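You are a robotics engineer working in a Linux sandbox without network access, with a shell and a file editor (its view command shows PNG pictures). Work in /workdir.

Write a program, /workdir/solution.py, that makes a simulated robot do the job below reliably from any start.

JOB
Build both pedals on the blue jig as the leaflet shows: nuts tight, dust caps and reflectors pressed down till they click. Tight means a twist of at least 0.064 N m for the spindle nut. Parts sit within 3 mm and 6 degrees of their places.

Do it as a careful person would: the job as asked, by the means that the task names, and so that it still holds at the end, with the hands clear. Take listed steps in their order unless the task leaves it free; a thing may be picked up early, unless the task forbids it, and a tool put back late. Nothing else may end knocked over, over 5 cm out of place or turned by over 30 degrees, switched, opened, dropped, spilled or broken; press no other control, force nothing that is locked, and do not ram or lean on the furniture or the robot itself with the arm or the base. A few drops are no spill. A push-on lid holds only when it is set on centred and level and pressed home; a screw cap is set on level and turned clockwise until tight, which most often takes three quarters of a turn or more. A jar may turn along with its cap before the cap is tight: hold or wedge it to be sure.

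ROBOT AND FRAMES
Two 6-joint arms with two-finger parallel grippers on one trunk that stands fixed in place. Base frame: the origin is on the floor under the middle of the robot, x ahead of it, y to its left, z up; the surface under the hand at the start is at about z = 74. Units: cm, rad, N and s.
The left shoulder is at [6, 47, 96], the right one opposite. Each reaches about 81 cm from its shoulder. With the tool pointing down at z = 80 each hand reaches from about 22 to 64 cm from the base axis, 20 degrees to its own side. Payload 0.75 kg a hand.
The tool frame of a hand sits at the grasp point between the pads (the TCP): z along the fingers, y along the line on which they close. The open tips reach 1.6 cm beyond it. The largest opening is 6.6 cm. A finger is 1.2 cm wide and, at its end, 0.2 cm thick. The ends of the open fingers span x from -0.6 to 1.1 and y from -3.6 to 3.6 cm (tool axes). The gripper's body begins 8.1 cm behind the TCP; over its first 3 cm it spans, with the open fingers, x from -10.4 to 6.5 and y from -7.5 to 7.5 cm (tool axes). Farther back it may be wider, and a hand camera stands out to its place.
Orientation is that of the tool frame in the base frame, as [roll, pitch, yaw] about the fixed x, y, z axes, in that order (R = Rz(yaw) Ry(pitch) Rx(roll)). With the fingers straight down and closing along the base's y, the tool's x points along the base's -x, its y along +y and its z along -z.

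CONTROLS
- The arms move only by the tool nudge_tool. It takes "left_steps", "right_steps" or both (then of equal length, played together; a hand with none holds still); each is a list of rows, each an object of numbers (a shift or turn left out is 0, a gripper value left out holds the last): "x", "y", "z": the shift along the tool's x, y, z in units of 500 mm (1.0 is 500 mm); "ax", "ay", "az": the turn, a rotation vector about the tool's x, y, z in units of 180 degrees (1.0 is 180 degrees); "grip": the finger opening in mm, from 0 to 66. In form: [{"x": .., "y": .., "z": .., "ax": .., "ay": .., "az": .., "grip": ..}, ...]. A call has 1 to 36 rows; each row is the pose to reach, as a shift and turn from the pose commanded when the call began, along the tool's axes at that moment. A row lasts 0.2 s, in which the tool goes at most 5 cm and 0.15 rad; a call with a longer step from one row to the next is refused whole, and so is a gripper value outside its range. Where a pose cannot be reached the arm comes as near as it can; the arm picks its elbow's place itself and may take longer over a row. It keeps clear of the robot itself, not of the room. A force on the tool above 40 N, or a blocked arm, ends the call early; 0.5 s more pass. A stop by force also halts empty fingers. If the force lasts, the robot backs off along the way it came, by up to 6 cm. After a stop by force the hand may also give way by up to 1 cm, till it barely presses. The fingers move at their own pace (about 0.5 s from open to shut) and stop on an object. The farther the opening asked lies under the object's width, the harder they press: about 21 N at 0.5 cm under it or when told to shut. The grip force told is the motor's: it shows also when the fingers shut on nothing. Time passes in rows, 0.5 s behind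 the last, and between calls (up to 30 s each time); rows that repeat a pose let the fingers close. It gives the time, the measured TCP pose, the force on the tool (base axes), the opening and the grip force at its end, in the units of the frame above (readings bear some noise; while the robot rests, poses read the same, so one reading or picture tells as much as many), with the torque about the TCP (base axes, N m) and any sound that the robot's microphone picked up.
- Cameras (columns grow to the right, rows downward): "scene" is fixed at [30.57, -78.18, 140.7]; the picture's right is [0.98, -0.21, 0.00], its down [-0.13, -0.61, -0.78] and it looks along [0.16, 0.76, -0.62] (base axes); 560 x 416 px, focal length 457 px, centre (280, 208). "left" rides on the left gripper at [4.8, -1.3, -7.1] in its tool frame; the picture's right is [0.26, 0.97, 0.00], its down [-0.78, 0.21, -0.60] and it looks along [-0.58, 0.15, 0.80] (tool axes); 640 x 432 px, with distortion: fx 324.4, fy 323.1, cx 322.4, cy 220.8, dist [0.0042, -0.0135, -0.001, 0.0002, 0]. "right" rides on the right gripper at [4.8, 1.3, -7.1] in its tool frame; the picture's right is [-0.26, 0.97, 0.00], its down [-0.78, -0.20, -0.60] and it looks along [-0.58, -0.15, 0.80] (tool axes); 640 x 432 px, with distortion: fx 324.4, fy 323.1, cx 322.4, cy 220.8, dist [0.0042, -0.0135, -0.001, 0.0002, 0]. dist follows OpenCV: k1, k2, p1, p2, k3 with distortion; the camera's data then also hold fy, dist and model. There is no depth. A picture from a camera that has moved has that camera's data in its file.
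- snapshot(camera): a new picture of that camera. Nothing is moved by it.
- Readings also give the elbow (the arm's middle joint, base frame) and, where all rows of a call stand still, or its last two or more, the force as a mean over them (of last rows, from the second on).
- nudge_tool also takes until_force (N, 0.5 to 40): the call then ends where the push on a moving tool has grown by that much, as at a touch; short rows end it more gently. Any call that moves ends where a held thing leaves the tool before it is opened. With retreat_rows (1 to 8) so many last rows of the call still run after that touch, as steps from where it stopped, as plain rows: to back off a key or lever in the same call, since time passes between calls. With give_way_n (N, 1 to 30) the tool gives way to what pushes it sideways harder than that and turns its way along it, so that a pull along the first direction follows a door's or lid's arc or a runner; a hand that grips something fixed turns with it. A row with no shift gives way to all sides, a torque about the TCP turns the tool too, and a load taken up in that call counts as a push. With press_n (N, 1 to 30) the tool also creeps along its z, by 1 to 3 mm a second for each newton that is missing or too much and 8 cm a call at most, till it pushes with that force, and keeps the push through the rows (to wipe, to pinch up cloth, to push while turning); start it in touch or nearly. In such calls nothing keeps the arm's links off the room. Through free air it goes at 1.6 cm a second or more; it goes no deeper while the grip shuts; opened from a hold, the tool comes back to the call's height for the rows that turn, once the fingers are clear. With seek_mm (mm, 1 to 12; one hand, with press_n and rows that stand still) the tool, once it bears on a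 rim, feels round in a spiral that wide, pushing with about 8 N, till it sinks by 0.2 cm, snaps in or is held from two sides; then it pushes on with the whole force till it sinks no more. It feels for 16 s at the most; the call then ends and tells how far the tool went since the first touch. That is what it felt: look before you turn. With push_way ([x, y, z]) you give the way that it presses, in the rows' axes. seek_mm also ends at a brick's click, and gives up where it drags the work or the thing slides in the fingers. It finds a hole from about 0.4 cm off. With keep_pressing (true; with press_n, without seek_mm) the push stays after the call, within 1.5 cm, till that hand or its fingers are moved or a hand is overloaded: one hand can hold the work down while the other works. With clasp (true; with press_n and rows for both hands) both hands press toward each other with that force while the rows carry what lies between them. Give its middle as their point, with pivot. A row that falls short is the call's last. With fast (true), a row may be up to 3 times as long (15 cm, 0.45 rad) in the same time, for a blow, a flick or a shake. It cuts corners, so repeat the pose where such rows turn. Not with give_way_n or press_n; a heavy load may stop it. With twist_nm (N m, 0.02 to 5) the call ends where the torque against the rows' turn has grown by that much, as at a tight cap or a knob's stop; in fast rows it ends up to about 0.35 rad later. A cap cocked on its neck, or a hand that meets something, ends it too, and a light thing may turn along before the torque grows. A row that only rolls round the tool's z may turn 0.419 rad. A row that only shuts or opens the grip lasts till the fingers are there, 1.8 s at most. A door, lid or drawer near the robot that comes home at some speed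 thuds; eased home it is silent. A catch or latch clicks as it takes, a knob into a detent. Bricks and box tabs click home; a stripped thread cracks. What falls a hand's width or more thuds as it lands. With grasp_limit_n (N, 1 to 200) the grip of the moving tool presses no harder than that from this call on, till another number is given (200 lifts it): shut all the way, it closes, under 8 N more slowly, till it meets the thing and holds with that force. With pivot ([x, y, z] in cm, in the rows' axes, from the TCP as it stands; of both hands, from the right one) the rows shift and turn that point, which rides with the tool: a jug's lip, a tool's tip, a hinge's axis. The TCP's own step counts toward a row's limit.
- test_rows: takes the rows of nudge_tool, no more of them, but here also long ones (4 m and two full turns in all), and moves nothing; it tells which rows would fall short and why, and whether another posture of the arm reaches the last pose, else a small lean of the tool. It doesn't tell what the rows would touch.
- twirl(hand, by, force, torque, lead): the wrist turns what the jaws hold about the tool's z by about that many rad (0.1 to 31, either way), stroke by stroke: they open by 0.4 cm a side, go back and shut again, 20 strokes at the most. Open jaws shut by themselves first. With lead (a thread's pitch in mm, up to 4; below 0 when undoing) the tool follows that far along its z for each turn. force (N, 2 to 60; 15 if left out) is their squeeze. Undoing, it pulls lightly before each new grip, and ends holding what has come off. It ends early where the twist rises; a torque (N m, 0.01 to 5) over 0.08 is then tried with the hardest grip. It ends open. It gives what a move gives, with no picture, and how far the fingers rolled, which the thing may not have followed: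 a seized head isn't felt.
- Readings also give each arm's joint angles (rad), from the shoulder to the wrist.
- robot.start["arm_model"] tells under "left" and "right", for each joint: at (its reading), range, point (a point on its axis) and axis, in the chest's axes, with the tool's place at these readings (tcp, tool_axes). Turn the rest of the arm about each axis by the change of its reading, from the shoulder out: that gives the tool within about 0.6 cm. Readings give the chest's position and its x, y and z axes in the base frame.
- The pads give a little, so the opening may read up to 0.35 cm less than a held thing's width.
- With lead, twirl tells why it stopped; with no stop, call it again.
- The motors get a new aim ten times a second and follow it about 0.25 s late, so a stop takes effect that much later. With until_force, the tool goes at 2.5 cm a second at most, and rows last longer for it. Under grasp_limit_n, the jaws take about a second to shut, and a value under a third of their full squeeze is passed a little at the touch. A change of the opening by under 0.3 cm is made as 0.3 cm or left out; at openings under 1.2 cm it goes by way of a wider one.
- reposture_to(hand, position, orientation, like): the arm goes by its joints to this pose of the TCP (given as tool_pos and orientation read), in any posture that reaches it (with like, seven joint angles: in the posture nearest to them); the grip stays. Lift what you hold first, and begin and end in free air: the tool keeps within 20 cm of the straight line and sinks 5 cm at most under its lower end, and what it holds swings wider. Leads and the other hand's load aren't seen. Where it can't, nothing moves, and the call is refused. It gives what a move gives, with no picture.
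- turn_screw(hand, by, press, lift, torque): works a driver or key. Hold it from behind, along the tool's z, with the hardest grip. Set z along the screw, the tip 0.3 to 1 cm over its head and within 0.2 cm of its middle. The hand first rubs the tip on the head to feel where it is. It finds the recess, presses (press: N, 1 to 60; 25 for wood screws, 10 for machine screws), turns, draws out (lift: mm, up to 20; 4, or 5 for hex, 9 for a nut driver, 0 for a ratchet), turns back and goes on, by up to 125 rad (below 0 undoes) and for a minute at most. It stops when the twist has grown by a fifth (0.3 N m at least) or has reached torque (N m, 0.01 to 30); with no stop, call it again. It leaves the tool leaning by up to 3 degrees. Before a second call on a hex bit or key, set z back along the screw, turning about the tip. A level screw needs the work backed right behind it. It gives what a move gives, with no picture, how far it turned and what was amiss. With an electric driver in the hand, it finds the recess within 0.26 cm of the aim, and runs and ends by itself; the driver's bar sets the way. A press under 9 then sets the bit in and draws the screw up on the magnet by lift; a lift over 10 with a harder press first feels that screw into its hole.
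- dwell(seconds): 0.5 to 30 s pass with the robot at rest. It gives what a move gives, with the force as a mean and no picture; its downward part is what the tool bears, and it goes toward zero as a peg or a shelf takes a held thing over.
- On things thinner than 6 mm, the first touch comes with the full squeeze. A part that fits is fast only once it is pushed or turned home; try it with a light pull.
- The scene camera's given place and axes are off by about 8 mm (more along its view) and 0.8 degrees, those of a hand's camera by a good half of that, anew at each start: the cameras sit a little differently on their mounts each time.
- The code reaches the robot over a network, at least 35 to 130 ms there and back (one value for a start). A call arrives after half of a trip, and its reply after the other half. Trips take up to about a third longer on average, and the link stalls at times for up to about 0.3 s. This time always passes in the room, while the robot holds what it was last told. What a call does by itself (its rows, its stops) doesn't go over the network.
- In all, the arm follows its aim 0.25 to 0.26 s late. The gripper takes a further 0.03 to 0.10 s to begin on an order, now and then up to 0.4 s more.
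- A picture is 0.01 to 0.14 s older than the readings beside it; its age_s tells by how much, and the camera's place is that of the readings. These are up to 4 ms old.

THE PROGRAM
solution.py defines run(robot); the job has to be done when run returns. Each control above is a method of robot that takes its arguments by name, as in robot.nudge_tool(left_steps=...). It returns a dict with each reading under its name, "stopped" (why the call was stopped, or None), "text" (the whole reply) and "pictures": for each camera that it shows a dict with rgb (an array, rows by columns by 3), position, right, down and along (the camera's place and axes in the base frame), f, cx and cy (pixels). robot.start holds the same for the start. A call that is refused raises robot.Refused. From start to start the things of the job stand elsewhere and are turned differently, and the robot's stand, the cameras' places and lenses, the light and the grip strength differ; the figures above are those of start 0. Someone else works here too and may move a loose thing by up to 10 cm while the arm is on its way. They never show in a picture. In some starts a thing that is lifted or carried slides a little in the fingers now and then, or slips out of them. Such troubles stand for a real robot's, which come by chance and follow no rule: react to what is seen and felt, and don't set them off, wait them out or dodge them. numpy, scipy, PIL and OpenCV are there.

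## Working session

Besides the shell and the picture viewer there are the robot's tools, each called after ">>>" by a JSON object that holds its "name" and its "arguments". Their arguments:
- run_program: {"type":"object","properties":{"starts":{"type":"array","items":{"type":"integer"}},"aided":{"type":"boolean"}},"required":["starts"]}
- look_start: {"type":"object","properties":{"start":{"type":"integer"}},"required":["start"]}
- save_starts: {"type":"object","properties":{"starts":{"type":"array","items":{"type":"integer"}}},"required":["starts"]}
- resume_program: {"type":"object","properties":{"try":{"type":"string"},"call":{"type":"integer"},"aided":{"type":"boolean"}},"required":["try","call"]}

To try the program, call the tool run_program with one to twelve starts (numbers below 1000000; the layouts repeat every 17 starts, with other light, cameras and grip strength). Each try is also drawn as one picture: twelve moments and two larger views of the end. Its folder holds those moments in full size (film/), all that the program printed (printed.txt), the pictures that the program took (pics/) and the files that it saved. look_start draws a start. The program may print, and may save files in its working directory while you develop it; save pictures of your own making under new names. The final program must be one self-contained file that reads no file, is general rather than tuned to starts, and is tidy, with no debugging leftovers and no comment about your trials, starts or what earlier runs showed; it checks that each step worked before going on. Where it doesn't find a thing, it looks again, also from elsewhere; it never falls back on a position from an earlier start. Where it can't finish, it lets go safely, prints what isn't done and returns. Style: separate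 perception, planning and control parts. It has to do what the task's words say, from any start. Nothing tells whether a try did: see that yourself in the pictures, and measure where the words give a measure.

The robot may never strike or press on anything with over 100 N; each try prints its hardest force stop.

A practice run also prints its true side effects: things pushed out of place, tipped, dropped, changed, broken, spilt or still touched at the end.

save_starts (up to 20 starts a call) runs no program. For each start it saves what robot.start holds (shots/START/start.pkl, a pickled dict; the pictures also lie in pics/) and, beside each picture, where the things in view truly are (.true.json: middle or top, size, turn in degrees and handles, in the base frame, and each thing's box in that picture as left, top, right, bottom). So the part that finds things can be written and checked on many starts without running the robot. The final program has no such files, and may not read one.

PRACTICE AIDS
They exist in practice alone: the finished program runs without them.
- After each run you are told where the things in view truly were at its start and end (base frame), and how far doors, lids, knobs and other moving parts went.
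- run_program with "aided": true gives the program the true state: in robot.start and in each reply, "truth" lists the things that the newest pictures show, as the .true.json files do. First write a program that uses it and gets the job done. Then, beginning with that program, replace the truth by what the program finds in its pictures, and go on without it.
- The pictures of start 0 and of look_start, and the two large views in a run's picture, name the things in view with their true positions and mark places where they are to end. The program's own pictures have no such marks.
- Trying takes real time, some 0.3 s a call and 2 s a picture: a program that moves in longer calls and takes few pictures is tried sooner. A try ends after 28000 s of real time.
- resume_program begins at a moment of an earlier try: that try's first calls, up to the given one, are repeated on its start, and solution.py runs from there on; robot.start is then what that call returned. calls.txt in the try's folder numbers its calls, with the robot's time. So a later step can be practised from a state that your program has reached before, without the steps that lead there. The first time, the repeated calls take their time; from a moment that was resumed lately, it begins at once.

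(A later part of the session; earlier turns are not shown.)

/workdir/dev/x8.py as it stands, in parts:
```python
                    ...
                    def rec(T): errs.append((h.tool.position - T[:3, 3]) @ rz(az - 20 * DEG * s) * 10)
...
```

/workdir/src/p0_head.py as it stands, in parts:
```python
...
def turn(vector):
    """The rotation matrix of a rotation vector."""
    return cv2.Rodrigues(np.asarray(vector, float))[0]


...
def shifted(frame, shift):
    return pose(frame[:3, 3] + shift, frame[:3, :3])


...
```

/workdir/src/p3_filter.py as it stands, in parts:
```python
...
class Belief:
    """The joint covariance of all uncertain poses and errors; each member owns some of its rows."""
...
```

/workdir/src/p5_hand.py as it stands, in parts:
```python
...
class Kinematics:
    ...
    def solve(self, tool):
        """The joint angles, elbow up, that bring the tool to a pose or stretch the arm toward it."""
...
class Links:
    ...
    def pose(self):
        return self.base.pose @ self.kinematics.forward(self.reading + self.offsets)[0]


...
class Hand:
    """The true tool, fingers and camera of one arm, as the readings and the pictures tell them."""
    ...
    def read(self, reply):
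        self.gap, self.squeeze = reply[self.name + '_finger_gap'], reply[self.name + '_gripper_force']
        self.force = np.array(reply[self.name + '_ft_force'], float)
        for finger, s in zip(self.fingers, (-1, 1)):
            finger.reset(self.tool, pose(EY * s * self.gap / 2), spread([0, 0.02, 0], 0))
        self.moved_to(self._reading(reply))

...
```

```bash
cd /workdir; cat > dev/k2.py <<'E'
exec(open('/workdir/dev/lib.py').read())
def trace(run, name):
    L = pickle.load(open(f'runs/{run}/rec.pkl', 'rb')); h = Hand(Belief(), name, L[0][2]); cmd = h.read_pose; out = []
    for i, (f, kw, r) in enumerate(L[1:]):
        rows = kw.get(name + '_steps')
        if f == 'reposture_to' and kw['hand'] == name: cmd = pose(kw['position'], Rotation.from_euler('xyz', kw['orientation']).as_matrix())
        elif rows: w = rows[-1]; cmd = cmd @ pose(np.array([w['x'], w['y'], w['z']]) * 50, turn(np.array([w['ax'], w['ay'], w['az']]) * math.pi))
        else: continue
        h.read(r); out.append(dict(i=i, qc=h.kinematics.solve(shifted(cmd, -h.shoulder)), q=h.joints, t=r['clock'], n=len(rows or []), cmd=cmd, p=h.read_pose, f=h.force, r=r, kw=kw))
    return out
if __name__ == '__main__':
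    T = trace(sys.argv[1], sys.argv[2])
    F = lambda v: ' '.join('%6.1f' % x for x in v)
    for a, b in list(zip(T, T[1:]))[int(sys.argv[3]):int(sys.argv[4])]:
        print('%3d %d %.1f dc' % (b['i'], b['n'], b['t'] - a['t']), F((b['qc'] - a['qc']) * 1e3), '| dq', F((b['q'] - a['q']) * 1e3), '| e', F((b['qc'] - b['q']) * 1e3))
E
python dev/k2.py 010_start7 left 8 48
```

```text
  9 4 1.4 dc   20.0  -76.9  -92.0   37.1  131.6  -40.7 | dq   16.6  -34.2 -101.5   35.7  139.5  -42.8 | e    5.4  -48.7    9.0   -5.6  -15.9    9.1
 10 4 1.4 dc  -29.3   43.7   79.8  -12.9  -89.5    7.2 | dq  -22.7    0.9   81.5  -12.2  -91.3    9.5 | e   -1.2   -5.9    7.3   -6.2  -14.0    6.7
 11 5 1.5 dc   -0.5   18.1   24.0  -15.2  -39.7   19.6 | dq   -1.0   22.0   25.4  -13.7  -46.2   22.8 | e   -0.6   -9.8    6.0   -7.8   -7.6    3.4
 12 3 1.2 dc    0.0  -37.5    3.3    0.2   -0.0   -4.8 | dq    0.0  -10.6   15.8   -5.9   -9.2   -1.1 | e   -0.6  -36.7   -6.5   -1.7    1.6   -0.2
 13 3 1.2 dc    0.0   -0.0    0.0   -0.0  -13.7    0.0 | dq   -0.4   -1.1    0.1    2.6   -6.1   -2.5 | e   -0.3  -35.5   -6.6   -4.2   -6.0    2.3
 14 3 1.2 dc    0.0    0.0   10.2   -3.9   -5.5    6.7 | dq    0.1   -0.7   12.2   -6.0  -15.1   10.5 | e   -0.4  -34.8   -8.6   -2.1    3.6   -1.5
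 15 3 1.2 dc   -0.0    0.0   -0.0   -4.6    0.0    4.1 | dq    0.0   -0.3   -0.2    0.2    0.5   -0.3 | e   -0.4  -34.5   -8.4   -6.9    3.2    2.9
 16 5 1.6 dc   -0.0   32.4    8.0   -1.3  -14.6    4.1 | dq    0.3    5.9    2.7   -9.4   -9.2   12.7 | e   -0.6   -8.1   -3.1    1.3   -2.2   -5.6
 17 3 1.2 dc   33.8   -2.6 -131.5   27.8  145.7  -23.7 | dq   30.6    1.7 -125.9   32.6  151.9  -33.6 | e    2.5  -12.4   -8.7   -3.5   -8.4    4.3
 18 4 1.4 dc  -24.4  -31.2   94.5  -16.2  -88.3   11.7 | dq  -23.1   -3.6   85.8   -8.4  -90.2    2.5 | e    1.2  -39.9   -0.0  -11.3   -6.4   13.4
 19 5 1.6 dc    4.0   49.8   19.1  -19.0  -36.4   23.7 | dq   -0.6   13.8   27.2  -22.8  -46.3   26.5 | e    5.8   -3.9   -8.2   -7.5    3.5   10.7
 20 3 1.1 dc    0.0   -0.3    0.0   13.3   -5.8    0.0 | dq    0.9    0.8    0.3    7.6   -2.4    6.9 | e    4.9   -5.0   -8.5   -1.8    0.1    3.7
 21 3 1.2 dc   -0.0    1.1   -0.0   -9.4    0.0   -3.7 | dq   -0.2    2.9   -1.2   -0.3    2.1   -7.1 | e    5.1   -6.8   -7.3  -10.9   -1.9    7.1
 22 3 1.2 dc    0.0   -0.0    0.0    0.7   -0.0    0.0 | dq   -0.1    0.0    0.7   -0.2   -0.7    0.2 | e    5.2   -6.8   -8.0  -10.1   -1.2    6.9
 23 3 1.2 dc    0.0    0.0    0.0   -0.5    0.2    0.0 | dq    0.1    0.5    0.7    0.0    1.0    0.3 | e    5.2   -7.3   -8.7  -10.6   -2.1    6.6
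 24 5 1.6 dc   -0.0    6.5    7.6   -2.6   -7.6    5.3 | dq    1.2    5.0    2.2   -5.2  -12.0    5.7 | e    4.0   -5.9   -3.3   -8.0    2.3    6.3
 25 4 1.4 dc  -20.0 -103.8  -56.2   50.9  107.8  -72.7 | dq  -18.0  -73.7  -37.9   51.9  103.9  -74.8 | e    2.0  -36.0  -21.5   -9.0    6.3    8.4
 26 4 1.4 dc   23.7   76.4    3.7  -36.0  -37.2   50.8 | dq   18.2   47.3   -4.5  -29.4  -25.1   43.9 | e    7.5   -6.9  -13.4  -15.6   -5.8   15.3
 27 5 1.6 dc    1.8   18.4   29.4  -17.1  -38.2   22.7 | dq    4.4   24.6    4.1  -21.0  -27.9   27.2 | e    5.0  -13.1   12.0  -11.7  -16.0   10.9
 28 3 1.1 dc   -0.0    0.0   -4.4    0.0    5.8    0.0 | dq    0.7    0.9    1.8   -2.1    0.5    2.7 | e    4.3  -14.0    5.9   -9.6  -10.7    8.2
 29 3 1.3 dc    0.0    0.0   -0.7    0.0    0.0   -0.0 | dq   -0.0    0.0    0.6    0.6    0.2   -0.3 | e    4.3  -14.0    4.6  -10.2  -10.9    8.5
 30 3 1.2 dc    0.0    0.0    0.5   -0.0   -0.0    0.0 | dq   -0.4    0.1    1.0    1.2   -1.7   -2.6 | e    4.7  -14.1    4.1  -11.3   -9.2   11.1
 31 3 1.2 dc    0.0    0.0    1.3   -0.0    0.0    0.5 | dq    1.3   -0.2    5.3   -4.0   -1.2    6.1 | e    3.4  -13.9    0.2   -7.3   -8.0    5.5
 32 5 1.6 dc   -0.0    9.4    5.9   -8.3   -9.5    7.7 | dq   -0.2    1.0    6.9  -12.4  -11.4   13.6 | e    3.6   -5.5   -0.8   -3.2   -6.0   -0.3
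 33 3 1.1 dc   28.2   71.7 -234.2   77.4  128.1 -112.0 | dq   27.0   68.4 -212.6   76.4  117.7 -115.2 | e    4.8   -2.3  -22.4   -2.2    4.3    2.8
 34 4 1.4 dc   15.7   48.0   -2.8  -24.5  -46.3   35.8 | dq   17.3   49.4   -8.2  -24.6  -47.6   36.0 | e    3.1   -3.7  -17.0   -2.1    5.6    2.7
 35 5 1.6 dc   -4.0   19.4   35.4   -8.0  -28.4   14.6 | dq    0.3   24.2   21.4   -4.6  -16.7   12.6 | e   -1.1   -8.5   -3.0   -5.6   -6.1    4.7
 36 3 1.2 dc   -0.0  -36.1   -0.0  -11.3   -4.7    7.9 | dq   -0.4   -3.3   -1.5   -6.6   -0.1    2.5 | e   -0.7  -41.3   -1.5  -10.2  -10.7   10.2
 37 3 1.2 dc    0.0   -0.0    0.0   -0.3   -1.0    2.2 | dq   -0.1   -1.2    1.3    0.0   -3.8   -0.0 | e   -0.6  -40.1   -2.8  -10.5   -7.9   12.4
 38 3 1.2 dc   -0.0    0.0   -0.0   -0.9   -2.1    1.6 | dq   -0.1    0.4   -3.6   -3.9    2.9    9.6 | e   -0.5  -40.6    0.8   -7.5  -12.9    4.4
 39 3 1.2 dc    0.0   -1.7    4.3   -0.0   -5.1    0.0 | dq    0.4   -1.4    1.7   -4.0   -2.1    3.3 | e   -0.9  -40.9    3.4   -3.5  -15.9    1.1
 40 5 1.6 dc    0.0   39.4    0.6   -7.6   -5.0    9.7 | dq   -0.5    6.6    1.8   -8.6  -12.4    7.7 | e   -0.4   -8.0    2.2   -2.5   -8.4    3.1
 41 4 1.4 dc   13.3  -79.5  -77.9   42.1  117.5  -47.3 | dq   11.5  -47.6  -61.3   41.5  112.2  -43.8 | e    1.4  -39.9  -14.4   -1.9   -3.2   -0.4
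 42 4 1.4 dc   -7.0   80.8   -3.4  -10.6  -54.0   12.8 | dq   -3.0   55.2   -7.1  -11.2  -52.5    8.2 | e   -2.6  -14.3  -10.7   -1.2   -4.6    4.2
 43 4 1.4 dc   -1.5   14.4   34.0   -8.3  -30.6   14.6 | dq   -0.2   10.6   21.4   -6.0  -34.5   18.6 | e   -3.9  -10.4    1.9   -3.5   -0.7    0.3
 44 3 1.2 dc   -0.0    0.0    6.7  -15.2    0.0    9.6 | dq   -1.0   -0.6   14.1  -12.6   -2.9    7.8 | e   -2.9   -9.8   -5.5   -6.0    2.1    2.1
 45 3 1.1 dc    0.0  -34.7    0.0   -0.0  -10.3    0.0 | dq   -0.6   -0.1   -0.5   -0.1   -0.5   -2.2 | e   -2.3  -44.4   -5.0   -5.9   -7.6    4.2
 46 3 1.2 dc    0.0   -2.6    7.6   -0.0   -6.4   -0.2 | dq    0.2   -3.3    3.1   -5.8  -12.7    7.6 | e   -2.5  -43.7   -0.5   -0.1   -1.3   -3.5
 47 3 1.2 dc    0.0   -5.3   12.4   -0.0  -11.4    0.0 | dq   -0.1   -7.0   12.5   -2.8   -7.2    2.4 | e   -2.4  -42.0   -0.7    2.7   -5.6   -5.9
 48 5 1.6 dc   -0.0   36.7    3.4  -10.5   -7.3    9.6 | dq   -0.1    3.1    2.6   -7.7  -10.0    5.9 | e   -2.2   -8.5    0.2   -0.2   -2.9   -2.2
```

```bash
cd /workdir; ls; ls src dev runs; wc -l src/*.py
```

```text
dev
pics
runs
shots
solution.py
src
start0
tmp
dev:
an1.py
an2.py
an3.py
an4.py
an5.py
an6.py
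an7.py
an8.py
an9.py
base0.py
f1.py
f10.py
f2.py
f3.py
f4.py
f5.py
f6.py
f7.py
f8.py
f9.py
geo.json
geo.py
jigpos.py
k1.py
k2.py
lib.py
rec.py
sheet.py
x2.py
x3.py
x4.py
x5.py
x6.py
x7.py
x8.py
zoom.py

runs:
002_start5
003_start7
004_start7
005_start7
006_start7
007_start7
008_start7
009_start7
010_start7

src:
p0_head.py
p1_shape.py
p2_things.py
p3_filter.py
p4_view.py
p5_hand.py
p7_arm.py
   85 src/p0_head.py
  100 src/p1_shape.py
   78 src/p2_things.py
   98 src/p3_filter.py
  215 src/p4_view.py
  133 src/p5_hand.py
  125 src/p7_arm.py
  834 total
```

```bash
cd /workdir; cat src/p0_head.py src/p1_shape.py src/p2_things.py
```

```text
"""Builds two platform pedals on the blue jig, in the order of the leaflet.

Perception fits solid models of the things to the edges in the pictures and keeps their poses,
with the errors of arms and cameras, in one Kalman filter. Planning picks grasps that the arms
reach without touching anything else. Control brings the soft arms to those poses.
Lengths are in cm, angles in rad, forces in N.
"""
import itertools
import math

import cv2
import numpy as np
from scipy.spatial import ConvexHull
from scipy.spatial.transform import Rotation

# ======================================================================================
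# Geometry
# ======================================================================================

DEG = math.pi / 180
EX, EY, EZ = np.eye(3)


def turn(vector):
    """The rotation matrix of a rotation vector."""
    return cv2.Rodrigues(np.asarray(vector, float))[0]


def turn_vector(matrix):
    return Rotation.from_matrix(matrix).as_rotvec()


def rx(angle):
    return turn(EX * angle)


def ry(angle):
    return turn(EY * angle)


def rz(angle):
    return turn(EZ * angle)


def pose(position=(0, 0, 0), axes=None):
    result = np.eye(4)
    result[:3, 3] = position
    if axes is not None:
        result[:3, :3] = axes
    return result


def inverse(frame):
    return pose(-frame[:3, :3].T @ frame[:3, 3], frame[:3, :3].T)


def apply(frame, points):
    return np.asarray(points, float) @ frame[:3, :3].T + frame[:3, 3]


def shifted(frame, shift):
    return pose(frame[:3, 3] + shift, frame[:3, :3])


def skew(v):
    return np.array([[0, -v[2], v[1]], [v[2], 0, -v[0]], [-v[1], v[0], 0]])


def unit(v):
    return v / np.maximum(np.linalg.norm(v, axis=-1, keepdims=True), 1e-12)


def wrap(angle, period=2 * math.pi):
    return (angle + period / 2) % period - period / 2


def angle_between(a, b):
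    return math.acos(np.clip(unit(a) @ unit(b), -1, 1))


def twist_about(point, axes=np.eye(3)):
    """Maps a shift of a point and a turn about it, both along axes, to a twist about the origin."""
    return np.block([[axes, skew(point) @ axes], [np.zeros((3, 3)), axes]])


# ======================================================================================
# Perception: solid models
# ======================================================================================

COLOURS = dict(
    table=(135, 148, 158), wood=(205, 160, 105), jig=(35, 85, 150), socket=(10, 30, 70),
    plate=(62, 56, 55), screw=(205, 198, 190), green=(40, 115, 55), bore=(18, 58, 28),
    orange=(215, 120, 25), black=(42, 40, 40), finger=(44, 40, 38), steel=(165, 158, 150),
    white=(212, 200, 182), blue=(55, 80, 150), red=(190, 55, 50), brass=(185, 140, 30),
    nut=(100, 96, 94), hole=(60, 54, 48))
COLOUR_ID = {name: k for k, name in enumerate(COLOURS)}
CREASED = [COLOUR_ID['green'], COLOUR_ID['jig']]


def colour_features(rgb):
    """Log brightness and two log colour ratios: their steps hardly depend on the light."""
    mix = np.array([[0.2, 0.2, 0.2], [0.71, -0.71, 0], [0.41, 0.41, -0.82]], np.float32)
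    return np.log(np.asarray(rgb, np.float32) + 35) @ mix.T


NOMINAL = colour_features(list(COLOURS.values()))


def box(x, y, z, colour):
    """A solid from its three ranges; a single number stands for a range about zero."""
    ranges = [r if np.ndim(r) else (-r, r) for r in (x, y, z)]
    return np.array(list(itertools.product(*ranges)), float), colour


def cylinder(radius, z, colour, at=(0, 0), sides=24):
    """An upright cylinder, or with two radii a cone."""
    angles = (np.arange(sides) + 0.5) * 2 * math.pi / sides
    rims = [np.column_stack([at[0] + r * np.cos(angles), at[1] + r * np.sin(angles), np.full(sides, h)])
            for r, h in zip(np.broadcast_to(radius, 2), z)]
    return np.vstack(rims), colour


def bands(height, *rings):
    """A flat ring whose faces show (radius, colour) bands from the outside in."""
    return [cylinder(r, (-0.003 * k, height + 0.003 * k), c) for k, (r, c) in enumerate(rings)]


class Shape:
    """A rigid thing made of coloured convex solids. Only the first `outlined` of them give edges."""

    def __init__(self, solids, outlined=None):
        self.points = np.vstack([points for points, _ in solids])
        self.colours = np.array([COLOUR_ID[colour] for _, colour in solids])
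        self.centres = np.array([(p.min(0) + p.max(0)) / 2 for p, _ in solids])
        self.radii = np.array([np.linalg.norm(p - c, axis=1).max() for (p, _), c in zip(solids, self.centres)])
        self.planes, ends, sides, owners, first = [], [], [], [], 0
        for k, (points, _) in enumerate(solids):
            hull = ConvexHull(points)
            self.planes.append(np.unique(hull.equations.round(6), axis=0))
            for f, corner in np.ndindex(hull.neighbors.shape):
                g = hull.neighbors[f, corner]
                normals = hull.equations[[f, g], :3]
                if f < g and normals[0] @ normals[1] < 0.9999 and (outlined is None or k < outlined):
                    ends.append(first + np.delete(hull.simplices[f], corner))
                    sides.append(normals)
                    owners.append(k)
            first += len(points)
        self.ends = np.array(ends, int).reshape(-1, 2)
        self.sides = np.array(sides).reshape(-1, 2, 3)
        self.owners = np.array(owners, int)
        self.sharp = np.sum(self.sides[:, 0] * self.sides[:, 1], axis=1) < 0.7

    def visible_edges(self, eye):
        """The outlines and sharp edges that face the eye."""
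        facing = np.einsum('ijk,ik->ij', self.sides, eye - self.points[self.ends[:, 0]]) > 0
        return np.flatnonzero((facing[:, 0] != facing[:, 1]) | (self.sharp & facing.all(1)))

    def cast(self, eye, rays):
        """Distance, solid and face where each unit ray from the eye first hits."""
        depth, solid, face = np.full(len(rays), np.inf), np.zeros(len(rays), int), np.zeros(len(rays), int)
        offsets = self.centres - eye
        along = rays @ offsets.T
        near = (np.sum(offsets ** 2, axis=1) - along ** 2 < self.radii ** 2) & (along > -self.radii)
        for k in np.flatnonzero(near.any(0)):
            which, planes = np.flatnonzero(near[:, k]), self.planes[k]
            slope = rays[which] @ planes[:, :3].T
            slope[slope == 0] = 1e-12
            reach = -(planes[:, :3] @ eye + planes[:, 3]) / slope
            entries = np.where(slope < 0, reach, -np.inf)
            entry = entries.max(1)
            hit = (entry < np.where(slope > 0, reach, np.inf).min(1)) & (entry > 0) & (entry < depth[which])
            depth[which[hit]], solid[which[hit]], face[which[hit]] = entry[hit], k, entries.argmax(1)[hit]
        return depth, solid, face

    def distance(self, points, limit=3.0):
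        """How far each point lies outside the shape: a lower bound, good up to limit."""
        result = np.full(len(points), limit)
        near = np.linalg.norm(points[:, None] - self.centres, axis=2) < self.radii + limit
        for k in np.flatnonzero(near.any(0)):
            which, planes = near[:, k], self.planes[k]
            outside = (points[which] @ planes[:, :3].T + planes[:, 3]).max(1)
            result[which] = np.minimum(result[which], outside)
        return result


TABLE = 74.0
TRAY_HEIGHT = 1.4
JIG_TOP = 3.1
SOCKET_Y = 6.8
PEG_HEIGHT = 0.9
SPINDLE_LENGTH = 12.6
BODY_HEIGHT = 8.8
FRAME_TOP = 8.31
CHANNEL_X = 4.3
REFLECTOR_LENGTH = 6.2
CAP_HEIGHT = 2.0
FINGER_TIP = 1.6

# Where the left tray holds its parts, from the middle of its row of rings; the right one mirrors it.
TRAY_PLACES = {'spindle': (15.2, -8.7, 0), 'seal': (0, -8.7, PEG_HEIGHT), 'inner bearing': (0, -2.9, PEG_HEIGHT),
               'outer bearing': (0, 2.9, PEG_HEIGHT), 'washer': (0, 8.7, PEG_HEIGHT), 'nut': (7.2, -8.7, PEG_HEIGHT),
               'reflector 1': (7.2, 3.1, 0), 'reflector 2': (7.2, 8.9, 0)}


def tray_shape(side):
    solids = [box((-3.47, 19.42), (-12.34 * side, 12.56 * side), (-TRAY_HEIGHT, 0), 'wood'),
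              cylinder(1.7, (0, 0.37), 'white', (15.26, 4.32 * side)),
              cylinder(0.5, (0, 2.4), 'white', (15.26, 4.32 * side), 8)]
    for name, (x, y, z) in TRAY_PLACES.items():
        y *= side
        if z:
            solids.append(cylinder(0.6, (0, z - 0.01), 'steel', (x, y), 8))
        else:
            half_x, half_y, top = (1.3, 1.4, 1.5) if name == 'spindle' else (1.1, 0.7, 1.4)
            solids.append(box((x - half_x, x + half_x), (y - half_y, y + half_y), (0, top), 'wood'))
    return Shape(solids, outlined=2)


def jig_shape():
    solids = [box(3.59, 10.81, (0, 0.5), 'plate'), box(1.83, 9.2, (0.5, JIG_TOP), 'jig')]
    for end in (-1, 1):
        solids.append(box(0.77, (end * SOCKET_Y - 0.89, end * SOCKET_Y + 0.89), (1, JIG_TOP + 0.003), 'socket'))
        solids += [cylinder(0.44, (0.1, 0.56), 'screw', (x, end * 10.01), 12) for x in (-2.81, 2.81)]
    return Shape(solids)


def body_shape():
    """The pedal body, with its barrel along z and its channels at the ends of x."""
    solids = [cylinder(1.28, (0, 1.55), 'green'), cylinder((1.28, 0.91), (1.55, 2.6), 'green'),
              cylinder(0.91, (2.6, 6.4), 'green'), cylinder((0.91, 1.03), (6.4, 7.25), 'green'),
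              cylinder(1.03, (7.25, BODY_HEIGHT), 'green'), cylinder(0.87, (8.3, BODY_HEIGHT + 0.003), 'bore')]
    for end in (-1, 1):
        for x, y, z in (((1.03, 4), 0.99, (7.48, FRAME_TOP)), ((1.03, 4), 0.99, (0.69, 1.47)),
                        ((0.9, 3.5), 0.28, (4.11, 4.87)), ((3.45, 4), 0.99, (1.47, 7.48)),
                        ((4, 4.75), 0.75, (1.45, 2)), ((4, 4.75), (0.75, 0.99), (1.45, FRAME_TOP)),
                        ((4, 4.75), (-0.75, -0.99), (1.45, FRAME_TOP)), ((4.6, 4.75), (0.56, 0.75), (2, FRAME_TOP)),
                        ((4.6, 4.75), (-0.56, -0.75), (2, FRAME_TOP))):
            solids.append(box(end * np.array(x), y, z, 'green'))
    return Shape(solids)


def finger_shape(side):
    """One finger in the tool's axes, with the gap shut; its wedge gives edges and its root only hides."""
    wedge = [(x, y, FINGER_TIP) for x in (-0.17, 0.82) for y in (0, 0.18)]
    wedge += [(-1.79, 0.44, -3), (-1.79, 2.18, -3), (1.32, 0.44, -3), (1.74, 2.18, -3)]
    root = [(-1.6, 0.42, -2.4), (1.6, 0.42, -2.4), (-1.6, 2.0, -2.4), (1.7, 2.1, -2.4), (2.6, 0.5, -3.2),
            (2.7, 2.9, -3.2), (0, 3.4, -4), (2.7, 0.8, -8), (2.7, 3.6, -8), (-3.4, 0.8, -8), (-3.4, 3.6, -8)]
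    return Shape([(np.array(points) * [1, side, 1], 'finger') for points in (wedge, root)], outlined=1)


SHAPES = {
    'spindle': Shape([cylinder(1.06, (2.0, 2.25), 'steel'), cylinder((0.6, 0.37), (2.25, 11.4), 'steel'),
                      cylinder(0.37, (11.4, SPINDLE_LENGTH), 'steel'), box(0.68, 0.8, (0, 2.0), 'steel')], outlined=3),
    'seal': Shape(bands(0.3, (1.08, 'black'))),
    'inner bearing': Shape(bands(0.5, (1.07, 'steel'), (0.93, 'blue'), (0.73, 'steel'), (0.59, 'hole'))),
    'outer bearing': Shape(bands(0.5, (0.83, 'steel'), (0.68, 'red'), (0.53, 'steel'), (0.39, 'hole'))),
    'washer': Shape(bands(0.2, (0.8, 'brass'), (0.38, 'steel'))),
    'nut': Shape([cylinder(0.74, (0, 0.6), 'nut', sides=6)]),
    'cap': Shape([cylinder((1.3, 1.22), (0, CAP_HEIGHT), 'black')]),
    'reflector': Shape([box(0.21, 0.64, (0, 5.6), 'orange'), box(0.22, 0.66, (5.6, REFLECTOR_LENGTH), 'black')]),
    'body': body_shape()}
```

```bash
cd /workdir; cat src/p3_filter.py src/p4_view.py
```

```text
# ======================================================================================
# Perception: the filter of poses
# ======================================================================================

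class Belief:
    """The joint covariance of all uncertain poses and errors; each member owns some of its rows."""

    def __init__(self):
        self.cov = np.zeros((0, 0))
        self.members = []

    def add(self, member, sigmas):
        first = len(self.cov)
        self.cov = np.pad(self.cov, (0, len(sigmas)))
        rows = slice(first, len(self.cov))
        self.cov[rows, rows] = np.diag(np.square(sigmas))
        self.members.append(member)
        return rows

    def zero(self):
        return np.zeros(len(self.cov))

    def commit(self, delta, information):
        for member in self.members:
            member.correct(delta[member.rows])
        cov = np.linalg.solve(np.eye(len(delta)) + self.cov @ information, self.cov)
        self.cov = (cov + cov.T) / 2


def spread(shift, angle):
    """Six standard deviations from a shift and a turn in degrees, each one number or three."""
    return np.concatenate([np.broadcast_to(shift, 3), np.broadcast_to(angle, 3) * DEG])


class Frame:
    """An uncertain pose in a parent frame, or in the base frame."""

    def __init__(self, belief, parent, local, sigmas):
        self.belief, self.parent, self.local = belief, parent, local
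        self.rows = belief.add(self, sigmas)

    def corrected(self, delta):
        return pose(self.local[:3, 3] + delta[:3], turn(delta[3:]) @ self.local[:3, :3])

    def correct(self, delta):
        self.local = self.corrected(delta)

    def placed(self, delta):
        """The pose in the base frame under a change of the belief, and its twist per row."""
        above, jacobian = self.parent.placed(delta) if self.parent else (np.eye(4), np.zeros((6, len(delta))))
        result = above @ self.corrected(delta[self.rows])
        jacobian[:, self.rows] += twist_about(result[:3, 3], above[:3, :3])
        return result, jacobian

    @property
    def pose(self):
        return self.parent.pose @ self.local if self.parent else self.local

    @property
    def position(self):
        return self.pose[:3, 3]

    @property
    def axis(self):
        return self.pose[:3, 2]

    def loosen(self, sigmas, axes=None):
        """Adds doubt along the parent's axes, or along other axes of the base frame."""
        above = self.parent.pose[:3, :3] if self.parent else np.eye(3)
        change = np.kron(np.eye(2), np.eye(3) if axes is None else above.T @ axes)
        self.belief.cov[self.rows, self.rows] += change @ np.diag(np.square(sigmas)) @ change.T

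    def reset(self, parent, local, sigmas, axes=None):
        """Forgets what was known and starts from a new pose."""
        self.parent, self.local = parent, local
        self.belief.cov[self.rows] = 0
        self.belief.cov[:, self.rows] = 0
        self.loosen(sigmas, axes)

    def attach(self, parent):
        """Keeps the pose and what is known of it, but moves with another parent from now on."""
        zero, cov = self.belief.zero(), self.belief.cov
        own, jacobian = self.placed(zero)
        above, carried = parent.placed(zero) if parent else (np.eye(4), 0)
        change = np.eye(len(zero))
        change[self.rows] = np.linalg.solve(twist_about(own[:3, 3], above[:3, :3]), jacobian - carried)
        self.belief.cov = change @ cov @ change.T
        self.parent, self.local = parent, inverse(above) @ own


class Thing(Frame):
    """A frame with a shape that the cameras can see."""

    def __init__(self, belief, name, shape, parent, local, sigmas):
        super().__init__(belief, parent, local, sigmas)
        self.name, self.shape = name, shape


# ======================================================================================
# Perception: fitting the models to a picture
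# ======================================================================================

class Outline:
    """Points along the edges that a thing should show, with the colour step expected across each."""

    def __init__(self, thing, points, normals, steps, creases):
        self.thing, self.points, self.normals, self.steps, self.creases = thing, points, normals, steps, creases
        self.targets = self.strengths = self.residuals = np.zeros(len(points))

    def support(self):
        """The share of the outline that the picture bears out."""
        weights = np.where(self.creases, 0.3, 1.0)
        found = np.minimum(2 * self.strengths, 1) * (np.abs(self.residuals) < 1.5)
        return float(weights @ found / (weights.sum() + 3))


class View:
    """One picture, the frame of the camera that took it and the things that may show in it."""

    def __init__(self, picture, camera, things):
        self.rgb, self.camera, self.things, self.belief = picture['rgb'], camera, things, camera.belief
        self.focal = np.array([picture['f'], picture.get('fy', picture['f'])])
        self.centre = np.array([picture['cx'], picture['cy']])
        self.dist = np.array(picture.get('dist', np.zeros(5)), float)
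        self.size = np.array(self.rgb.shape[1::-1])
        self.features = colour_features(self.rgb)
        self.slopes = {}

    def _distort(self, flat):
        k1, k2, p1, p2, k3 = self.dist
        x, y = flat[..., 0], flat[..., 1]
        r2 = np.minimum(x * x + y * y, 2.5)
        tangent = np.stack([2 * p1 * x * y + p2 * (r2 + 2 * x * x), p1 * (r2 + 2 * y * y) + 2 * p2 * x * y], -1)
        return flat * (1 + r2 * (k1 + r2 * (k2 + r2 * k3)))[..., None] + tangent

    def project(self, local):
        """Pixels of points given in the camera's frame."""
        return self._distort(local[..., :2] / np.maximum(local[..., 2:], 0.5)) * self.focal + self.centre

    def rays(self, pixels):
        """Unit rays in the camera's frame through pixels."""
        seen = flat = (pixels - self.centre) / self.focal
        for _ in range(2):
            flat = flat + seen - self._distort(flat)
        return unit(np.concatenate([flat, np.ones_like(flat[..., :1])], -1))

    def pixels(self, points):
        """Pixels of points given in the base frame."""
        return self.project(apply(inverse(self.camera.pose), points))

    def inside(self, pixels, margin=3):
        return np.all((pixels > margin) & (pixels < self.size - 1 - margin), axis=-1)

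    def on_level(self, pixels, height):
        """Where the rays through pixels meet a level plane."""
        camera = self.camera.pose
        rays = self.rays(np.asarray(pixels, float)) @ camera[:3, :3].T
        return camera[:3, 3] + rays * ((height - camera[2, 3]) / np.minimum(rays[..., 2:], -1e-3))

    def cast(self, pixels, delta):
        """Depth, thing (-1 for none), solid, face and colour that the models show at pixels."""
        rays, camera = self.rays(pixels), self.camera.placed(delta)[0]
        depth, hits = np.full(len(rays), np.inf), np.full((4, len(rays)), -1)
        hits[3] = COLOUR_ID['table']
        for k, thing in enumerate(self.things):
            eye = inverse(thing.placed(delta)[0]) @ camera
            reach, solid, face = thing.shape.cast(eye[:3, 3], rays @ eye[:3, :3].T)
            nearer = reach < depth
            depth[nearer] = reach[nearer]
            hits[:, nearer] = np.stack([np.full(len(rays), k), solid, face, thing.shape.colours[solid]])[:, nearer]
        return (depth, *hits)

    def _edge_points(self, thing, camera, delta, spacing):
        """Evenly spaced points on a thing's edges within the picture, with their solids and normals."""
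        shape, local = thing.shape, inverse(camera) @ thing.placed(delta)[0]
        edges = shape.visible_edges(inverse(local)[:3, 3])
        ends = shape.points[shape.ends[edges]]
        lengths = np.linalg.norm(np.diff(self.project(apply(local, ends)), axis=1)[:, 0], axis=1).clip(1e-6, 900)
        total = np.concatenate([[0], np.cumsum(lengths)])
        marks = np.arange(spacing / 2, total[-1], spacing)
        edge = np.searchsorted(total, marks) - 1
        share = ((marks - total[edge]) / lengths[edge])[:, None]
        points = ends[edge, 0] * (1 - share) + ends[edge, 1] * share
        seen = apply(local, points)
        pixels = self.project(seen)
        tangents = unit(self.project(apply(local, points + 0.01 * unit(ends[edge, 1] - ends[edge, 0]))) - pixels)
        keep = self.inside(pixels) & (seen[:, 2] > 2)
        return [a[keep] for a in (points, pixels, tangents[:, ::-1] * [1, -1], np.linalg.norm(seen, axis=1),
                                  shape.owners[edges[edge]])]

    def outlines(self, things, delta, spacing=3.0):
        """The outlines of things as the camera should see them, without their hidden stretches."""
        camera = self.camera.placed(delta)[0]
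        parts = [self._edge_points(thing, camera, delta, spacing) for thing in things]
        points, pixels, normals, depths, solids = map(np.concatenate, zip(*parts))
        owners = np.repeat([self.things.index(thing) for thing in things], [len(part[0]) for part in parts])
        probes = pixels + np.array([-0.5, 0.5, -1.6, 1.6])[:, None, None] * normals
        reach, thing, solid, face, colour = (a.reshape(4, -1) for a in self.cast(probes.reshape(-1, 2), delta))
        own = ((thing == owners) & (solid == solids) & (np.abs(reach - depths) < 0.03 * depths))[:2]
        covered = (reach[:2] < depths - 0.03 * depths).any(0)
        crease = colour[2] == colour[3]
        broken = (np.abs(np.minimum(reach[0], 999) - np.minimum(reach[1], 999)) > 0.3) | (own.all(0) & (face[0] != face[1]))
        usable = own.any(0) & ~covered & (colour[:2] == colour[2:]).all(0)
        usable &= ~crease | (broken & np.isin(colour[2], CREASED))
        outward = np.where(own[0], 1.0, -1.0)[:, None]
        steps = np.where(crease[:, None], [0.2, 0, 0], (NOMINAL[colour[3]] - NOMINAL[colour[2]]) * outward)
        chosen = [(one, usable & (owners == self.things.index(one))) for one in things]
        return [Outline(one, points[k], (normals * outward)[k], steps[k], crease[k]) for one, k in chosen if k.sum() >= 5]

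    def _slopes(self, scale):
        """Colour steps to the right and downward, blurred to a scale."""
        if scale not in self.slopes:
            blurred = cv2.GaussianBlur(self.features, (0, 0), scale) * (2.5 * math.hypot(scale, 1.2) / 8)
            self.slopes[scale] = [cv2.Sobel(blurred, -1, 1, 0), cv2.Sobel(blurred, -1, 0, 1)]
        return self.slopes[scale]

    def _response(self, outline, pixels, scale):
        """How well the colour steps at pixels (points by trials by 2) match those of the outline."""
        where = np.ascontiguousarray(pixels, np.float32)
        right, down = (cv2.remap(s, where, None, cv2.INTER_LINEAR) for s in self._slopes(scale))
        normals, size = outline.normals[:, None, None].astype(np.float32), np.linalg.norm(outline.steps, axis=1)[:, None]
        across = right * normals[..., 0] + down * normals[..., 1]
        along = np.einsum('ijk,ik->ij', across, (outline.steps / size).astype(np.float32))
        along = np.where(outline.creases[:, None], np.abs(along), np.maximum(along, 0))
        purity = along ** 2 / (np.sum(right ** 2 + down ** 2, axis=2) + 4e-4)
        return along, np.minimum(along / (0.6 * size), 1) * purity

    def _motion(self, outline, delta):
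        """The outline's pixels, their change with a twist of the thing, and that twist per row."""
        (camera, carried), (place, jacobian) = self.camera.placed(delta), outline.thing.placed(delta)
        points = apply(place, outline.points)
        x, y, z = (local := apply(inverse(camera), points)).T
        slope = np.array([[1 / z, 0 * z, -x / z ** 2], [0 * z, 1 / z, -y / z ** 2]]).transpose(2, 0, 1)
        slope = slope * self.focal[:, None] @ camera[:3, :3].T
        return self.project(local), np.concatenate([slope, np.cross(points[:, None], slope)], 2), jacobian - carried

    def _match(self, outline, delta, reach):
        """Looks along each normal for the nearest edge of the right colours."""
        pixels = self._motion(outline, delta)[0]
        offsets = np.arange(-reach - 1, reach + 1.1, 0.5)
        along, score = self._response(outline, pixels[:, None] + offsets[:, None] * outline.normals[:, None], 0.8)
        peaks = (along[:, 2:-2] >= along[:, 1:-3]) & (along[:, 2:-2] > along[:, 3:-1])
        best = np.argmax(score[:, 2:-2] * peaks * np.exp(-(offsets[2:-2] / reach) ** 2), axis=1) + 2
        rows = np.arange(len(best))
        before, peak, after = (along[rows, best + k] for k in (-2, 0, 2))
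        fine = np.clip((before - after) / np.minimum(2 * (before - 2 * peak + after), -1e-6), -0.5, 0.5)
        outline.targets = np.sum(pixels * outline.normals, axis=1) + offsets[best] + fine
        outline.strengths = score[rows, best] * peaks[rows, best - 2]

    def _step(self, outlines, delta, tolerance):
        """One robust Gauss-Newton step; each outline may lie a little in- or outside its true edge."""
        information, pull = np.zeros_like(self.belief.cov), np.zeros_like(delta)
        for outline in outlines:
            pixels, motion, twist = self._motion(outline, delta)
            outline.residuals = outline.targets - np.sum(pixels * outline.normals, axis=1)
            weights = outline.strengths * np.where(outline.creases, 0.4, 1) / (1 + (outline.residuals / tolerance) ** 2) ** 2
            weights = weights / (0.6 ** 2 * (1 + weights.sum() / 40))
            rows = np.column_stack([np.einsum('ij,ijk->ik', outline.normals, motion), outline.residuals, np.ones(len(weights))])
            sums = rows.T @ (rows * weights[:, None])
            sums = sums[:7, :7] - np.outer(sums[:7, 7], sums[7, :7]) / (sums[7, 7] + 1 / 0.4 ** 2)
            information += twist.T @ sums[:6, :6] @ twist
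            pull += twist.T @ sums[:6, 6]
        cov = self.belief.cov
        return np.linalg.solve(np.eye(len(delta)) + cov @ information, cov @ (pull + information @ delta)), information

    def _search(self, outlines, rng):
        """Tries many poses that the belief allows, from coarse to fine, and returns the best."""
        zero = self.belief.zero()
        values, vectors = np.linalg.eigh(self.belief.cov)
        root = vectors * np.sqrt(np.maximum(values, 0))
        every = max(1, sum(len(o.points) for o in outlines) // 200)
        few = [Outline(o.thing, *(a[::every] for a in (o.points, o.normals, o.steps, o.creases))) for o in outlines]
        starts, motions = zip(*[(p, m @ (t @ root)) for p, m, t in (self._motion(o, zero) for o in few)])
        stacked = np.concatenate(motions).reshape(-1, len(zero))
        _, sizes, modes = np.linalg.svd(stacked / math.sqrt(len(stacked) / 2), full_matrices=False)
        modes, sizes = modes[:7], sizes[:7]
        best, width = np.zeros((1, len(sizes))), 1.4 * sizes[0]
        while width > 1.5:
            scale = float(2 ** np.clip(round(math.log2(width / 4)), 0, 3))
            trials = best[rng.integers(len(best), size=700)]
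            trials[1:] += rng.normal(size=(699, len(sizes))) * np.minimum(width / np.maximum(sizes, 1e-6), 1.2)
            score = -0.003 * np.sum(trials ** 2, axis=1) * sum(len(o.points) for o in few)
            for outline, start, motion in zip(few, starts, motions):
                pixels = start[:, None] + (motion @ modes.T @ trials.T).transpose(0, 2, 1)
                score += np.where(outline.creases, 0.3, 1) @ self._response(outline, pixels, scale)[1]
            best, width = trials[np.argsort(-score)[:8]], width / 2.2
        return root @ modes.T @ best[0]

    def match(self, things, seed=0):
        """The change of the belief that fits things best, its information and the fitted outlines."""
        delta, information = self.belief.zero(), np.zeros_like(self.belief.cov)
        outlines = self.outlines(things, delta) if things else []
        if outlines:
            delta = self._search(outlines, np.random.default_rng(seed))
            for passes in (((7, 4.0), (5, 2.5)), ((4, 1.8), (3, 1.3), (2, 1.0))):
                outlines = self.outlines(things, delta)
                for reach, tolerance in passes:
                    for outline in outlines:
                        self._match(outline, delta, reach)
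                    for _ in range(2):
                        delta, information = self._step(outlines, delta, tolerance)
        return delta, information, outlines

    def fit(self, things, least=0.45):
        """Fits things together and, if the picture bears them out, takes the fit into the belief."""
        delta, information, self.fitted = self.match(things)
        counts = [len(outline.points) for outline in self.fitted]
        support = np.dot(counts, [outline.support() for outline in self.fitted]) / max(sum(counts), 1)
        if support >= least:
            self.belief.commit(delta, information)
        return support
```

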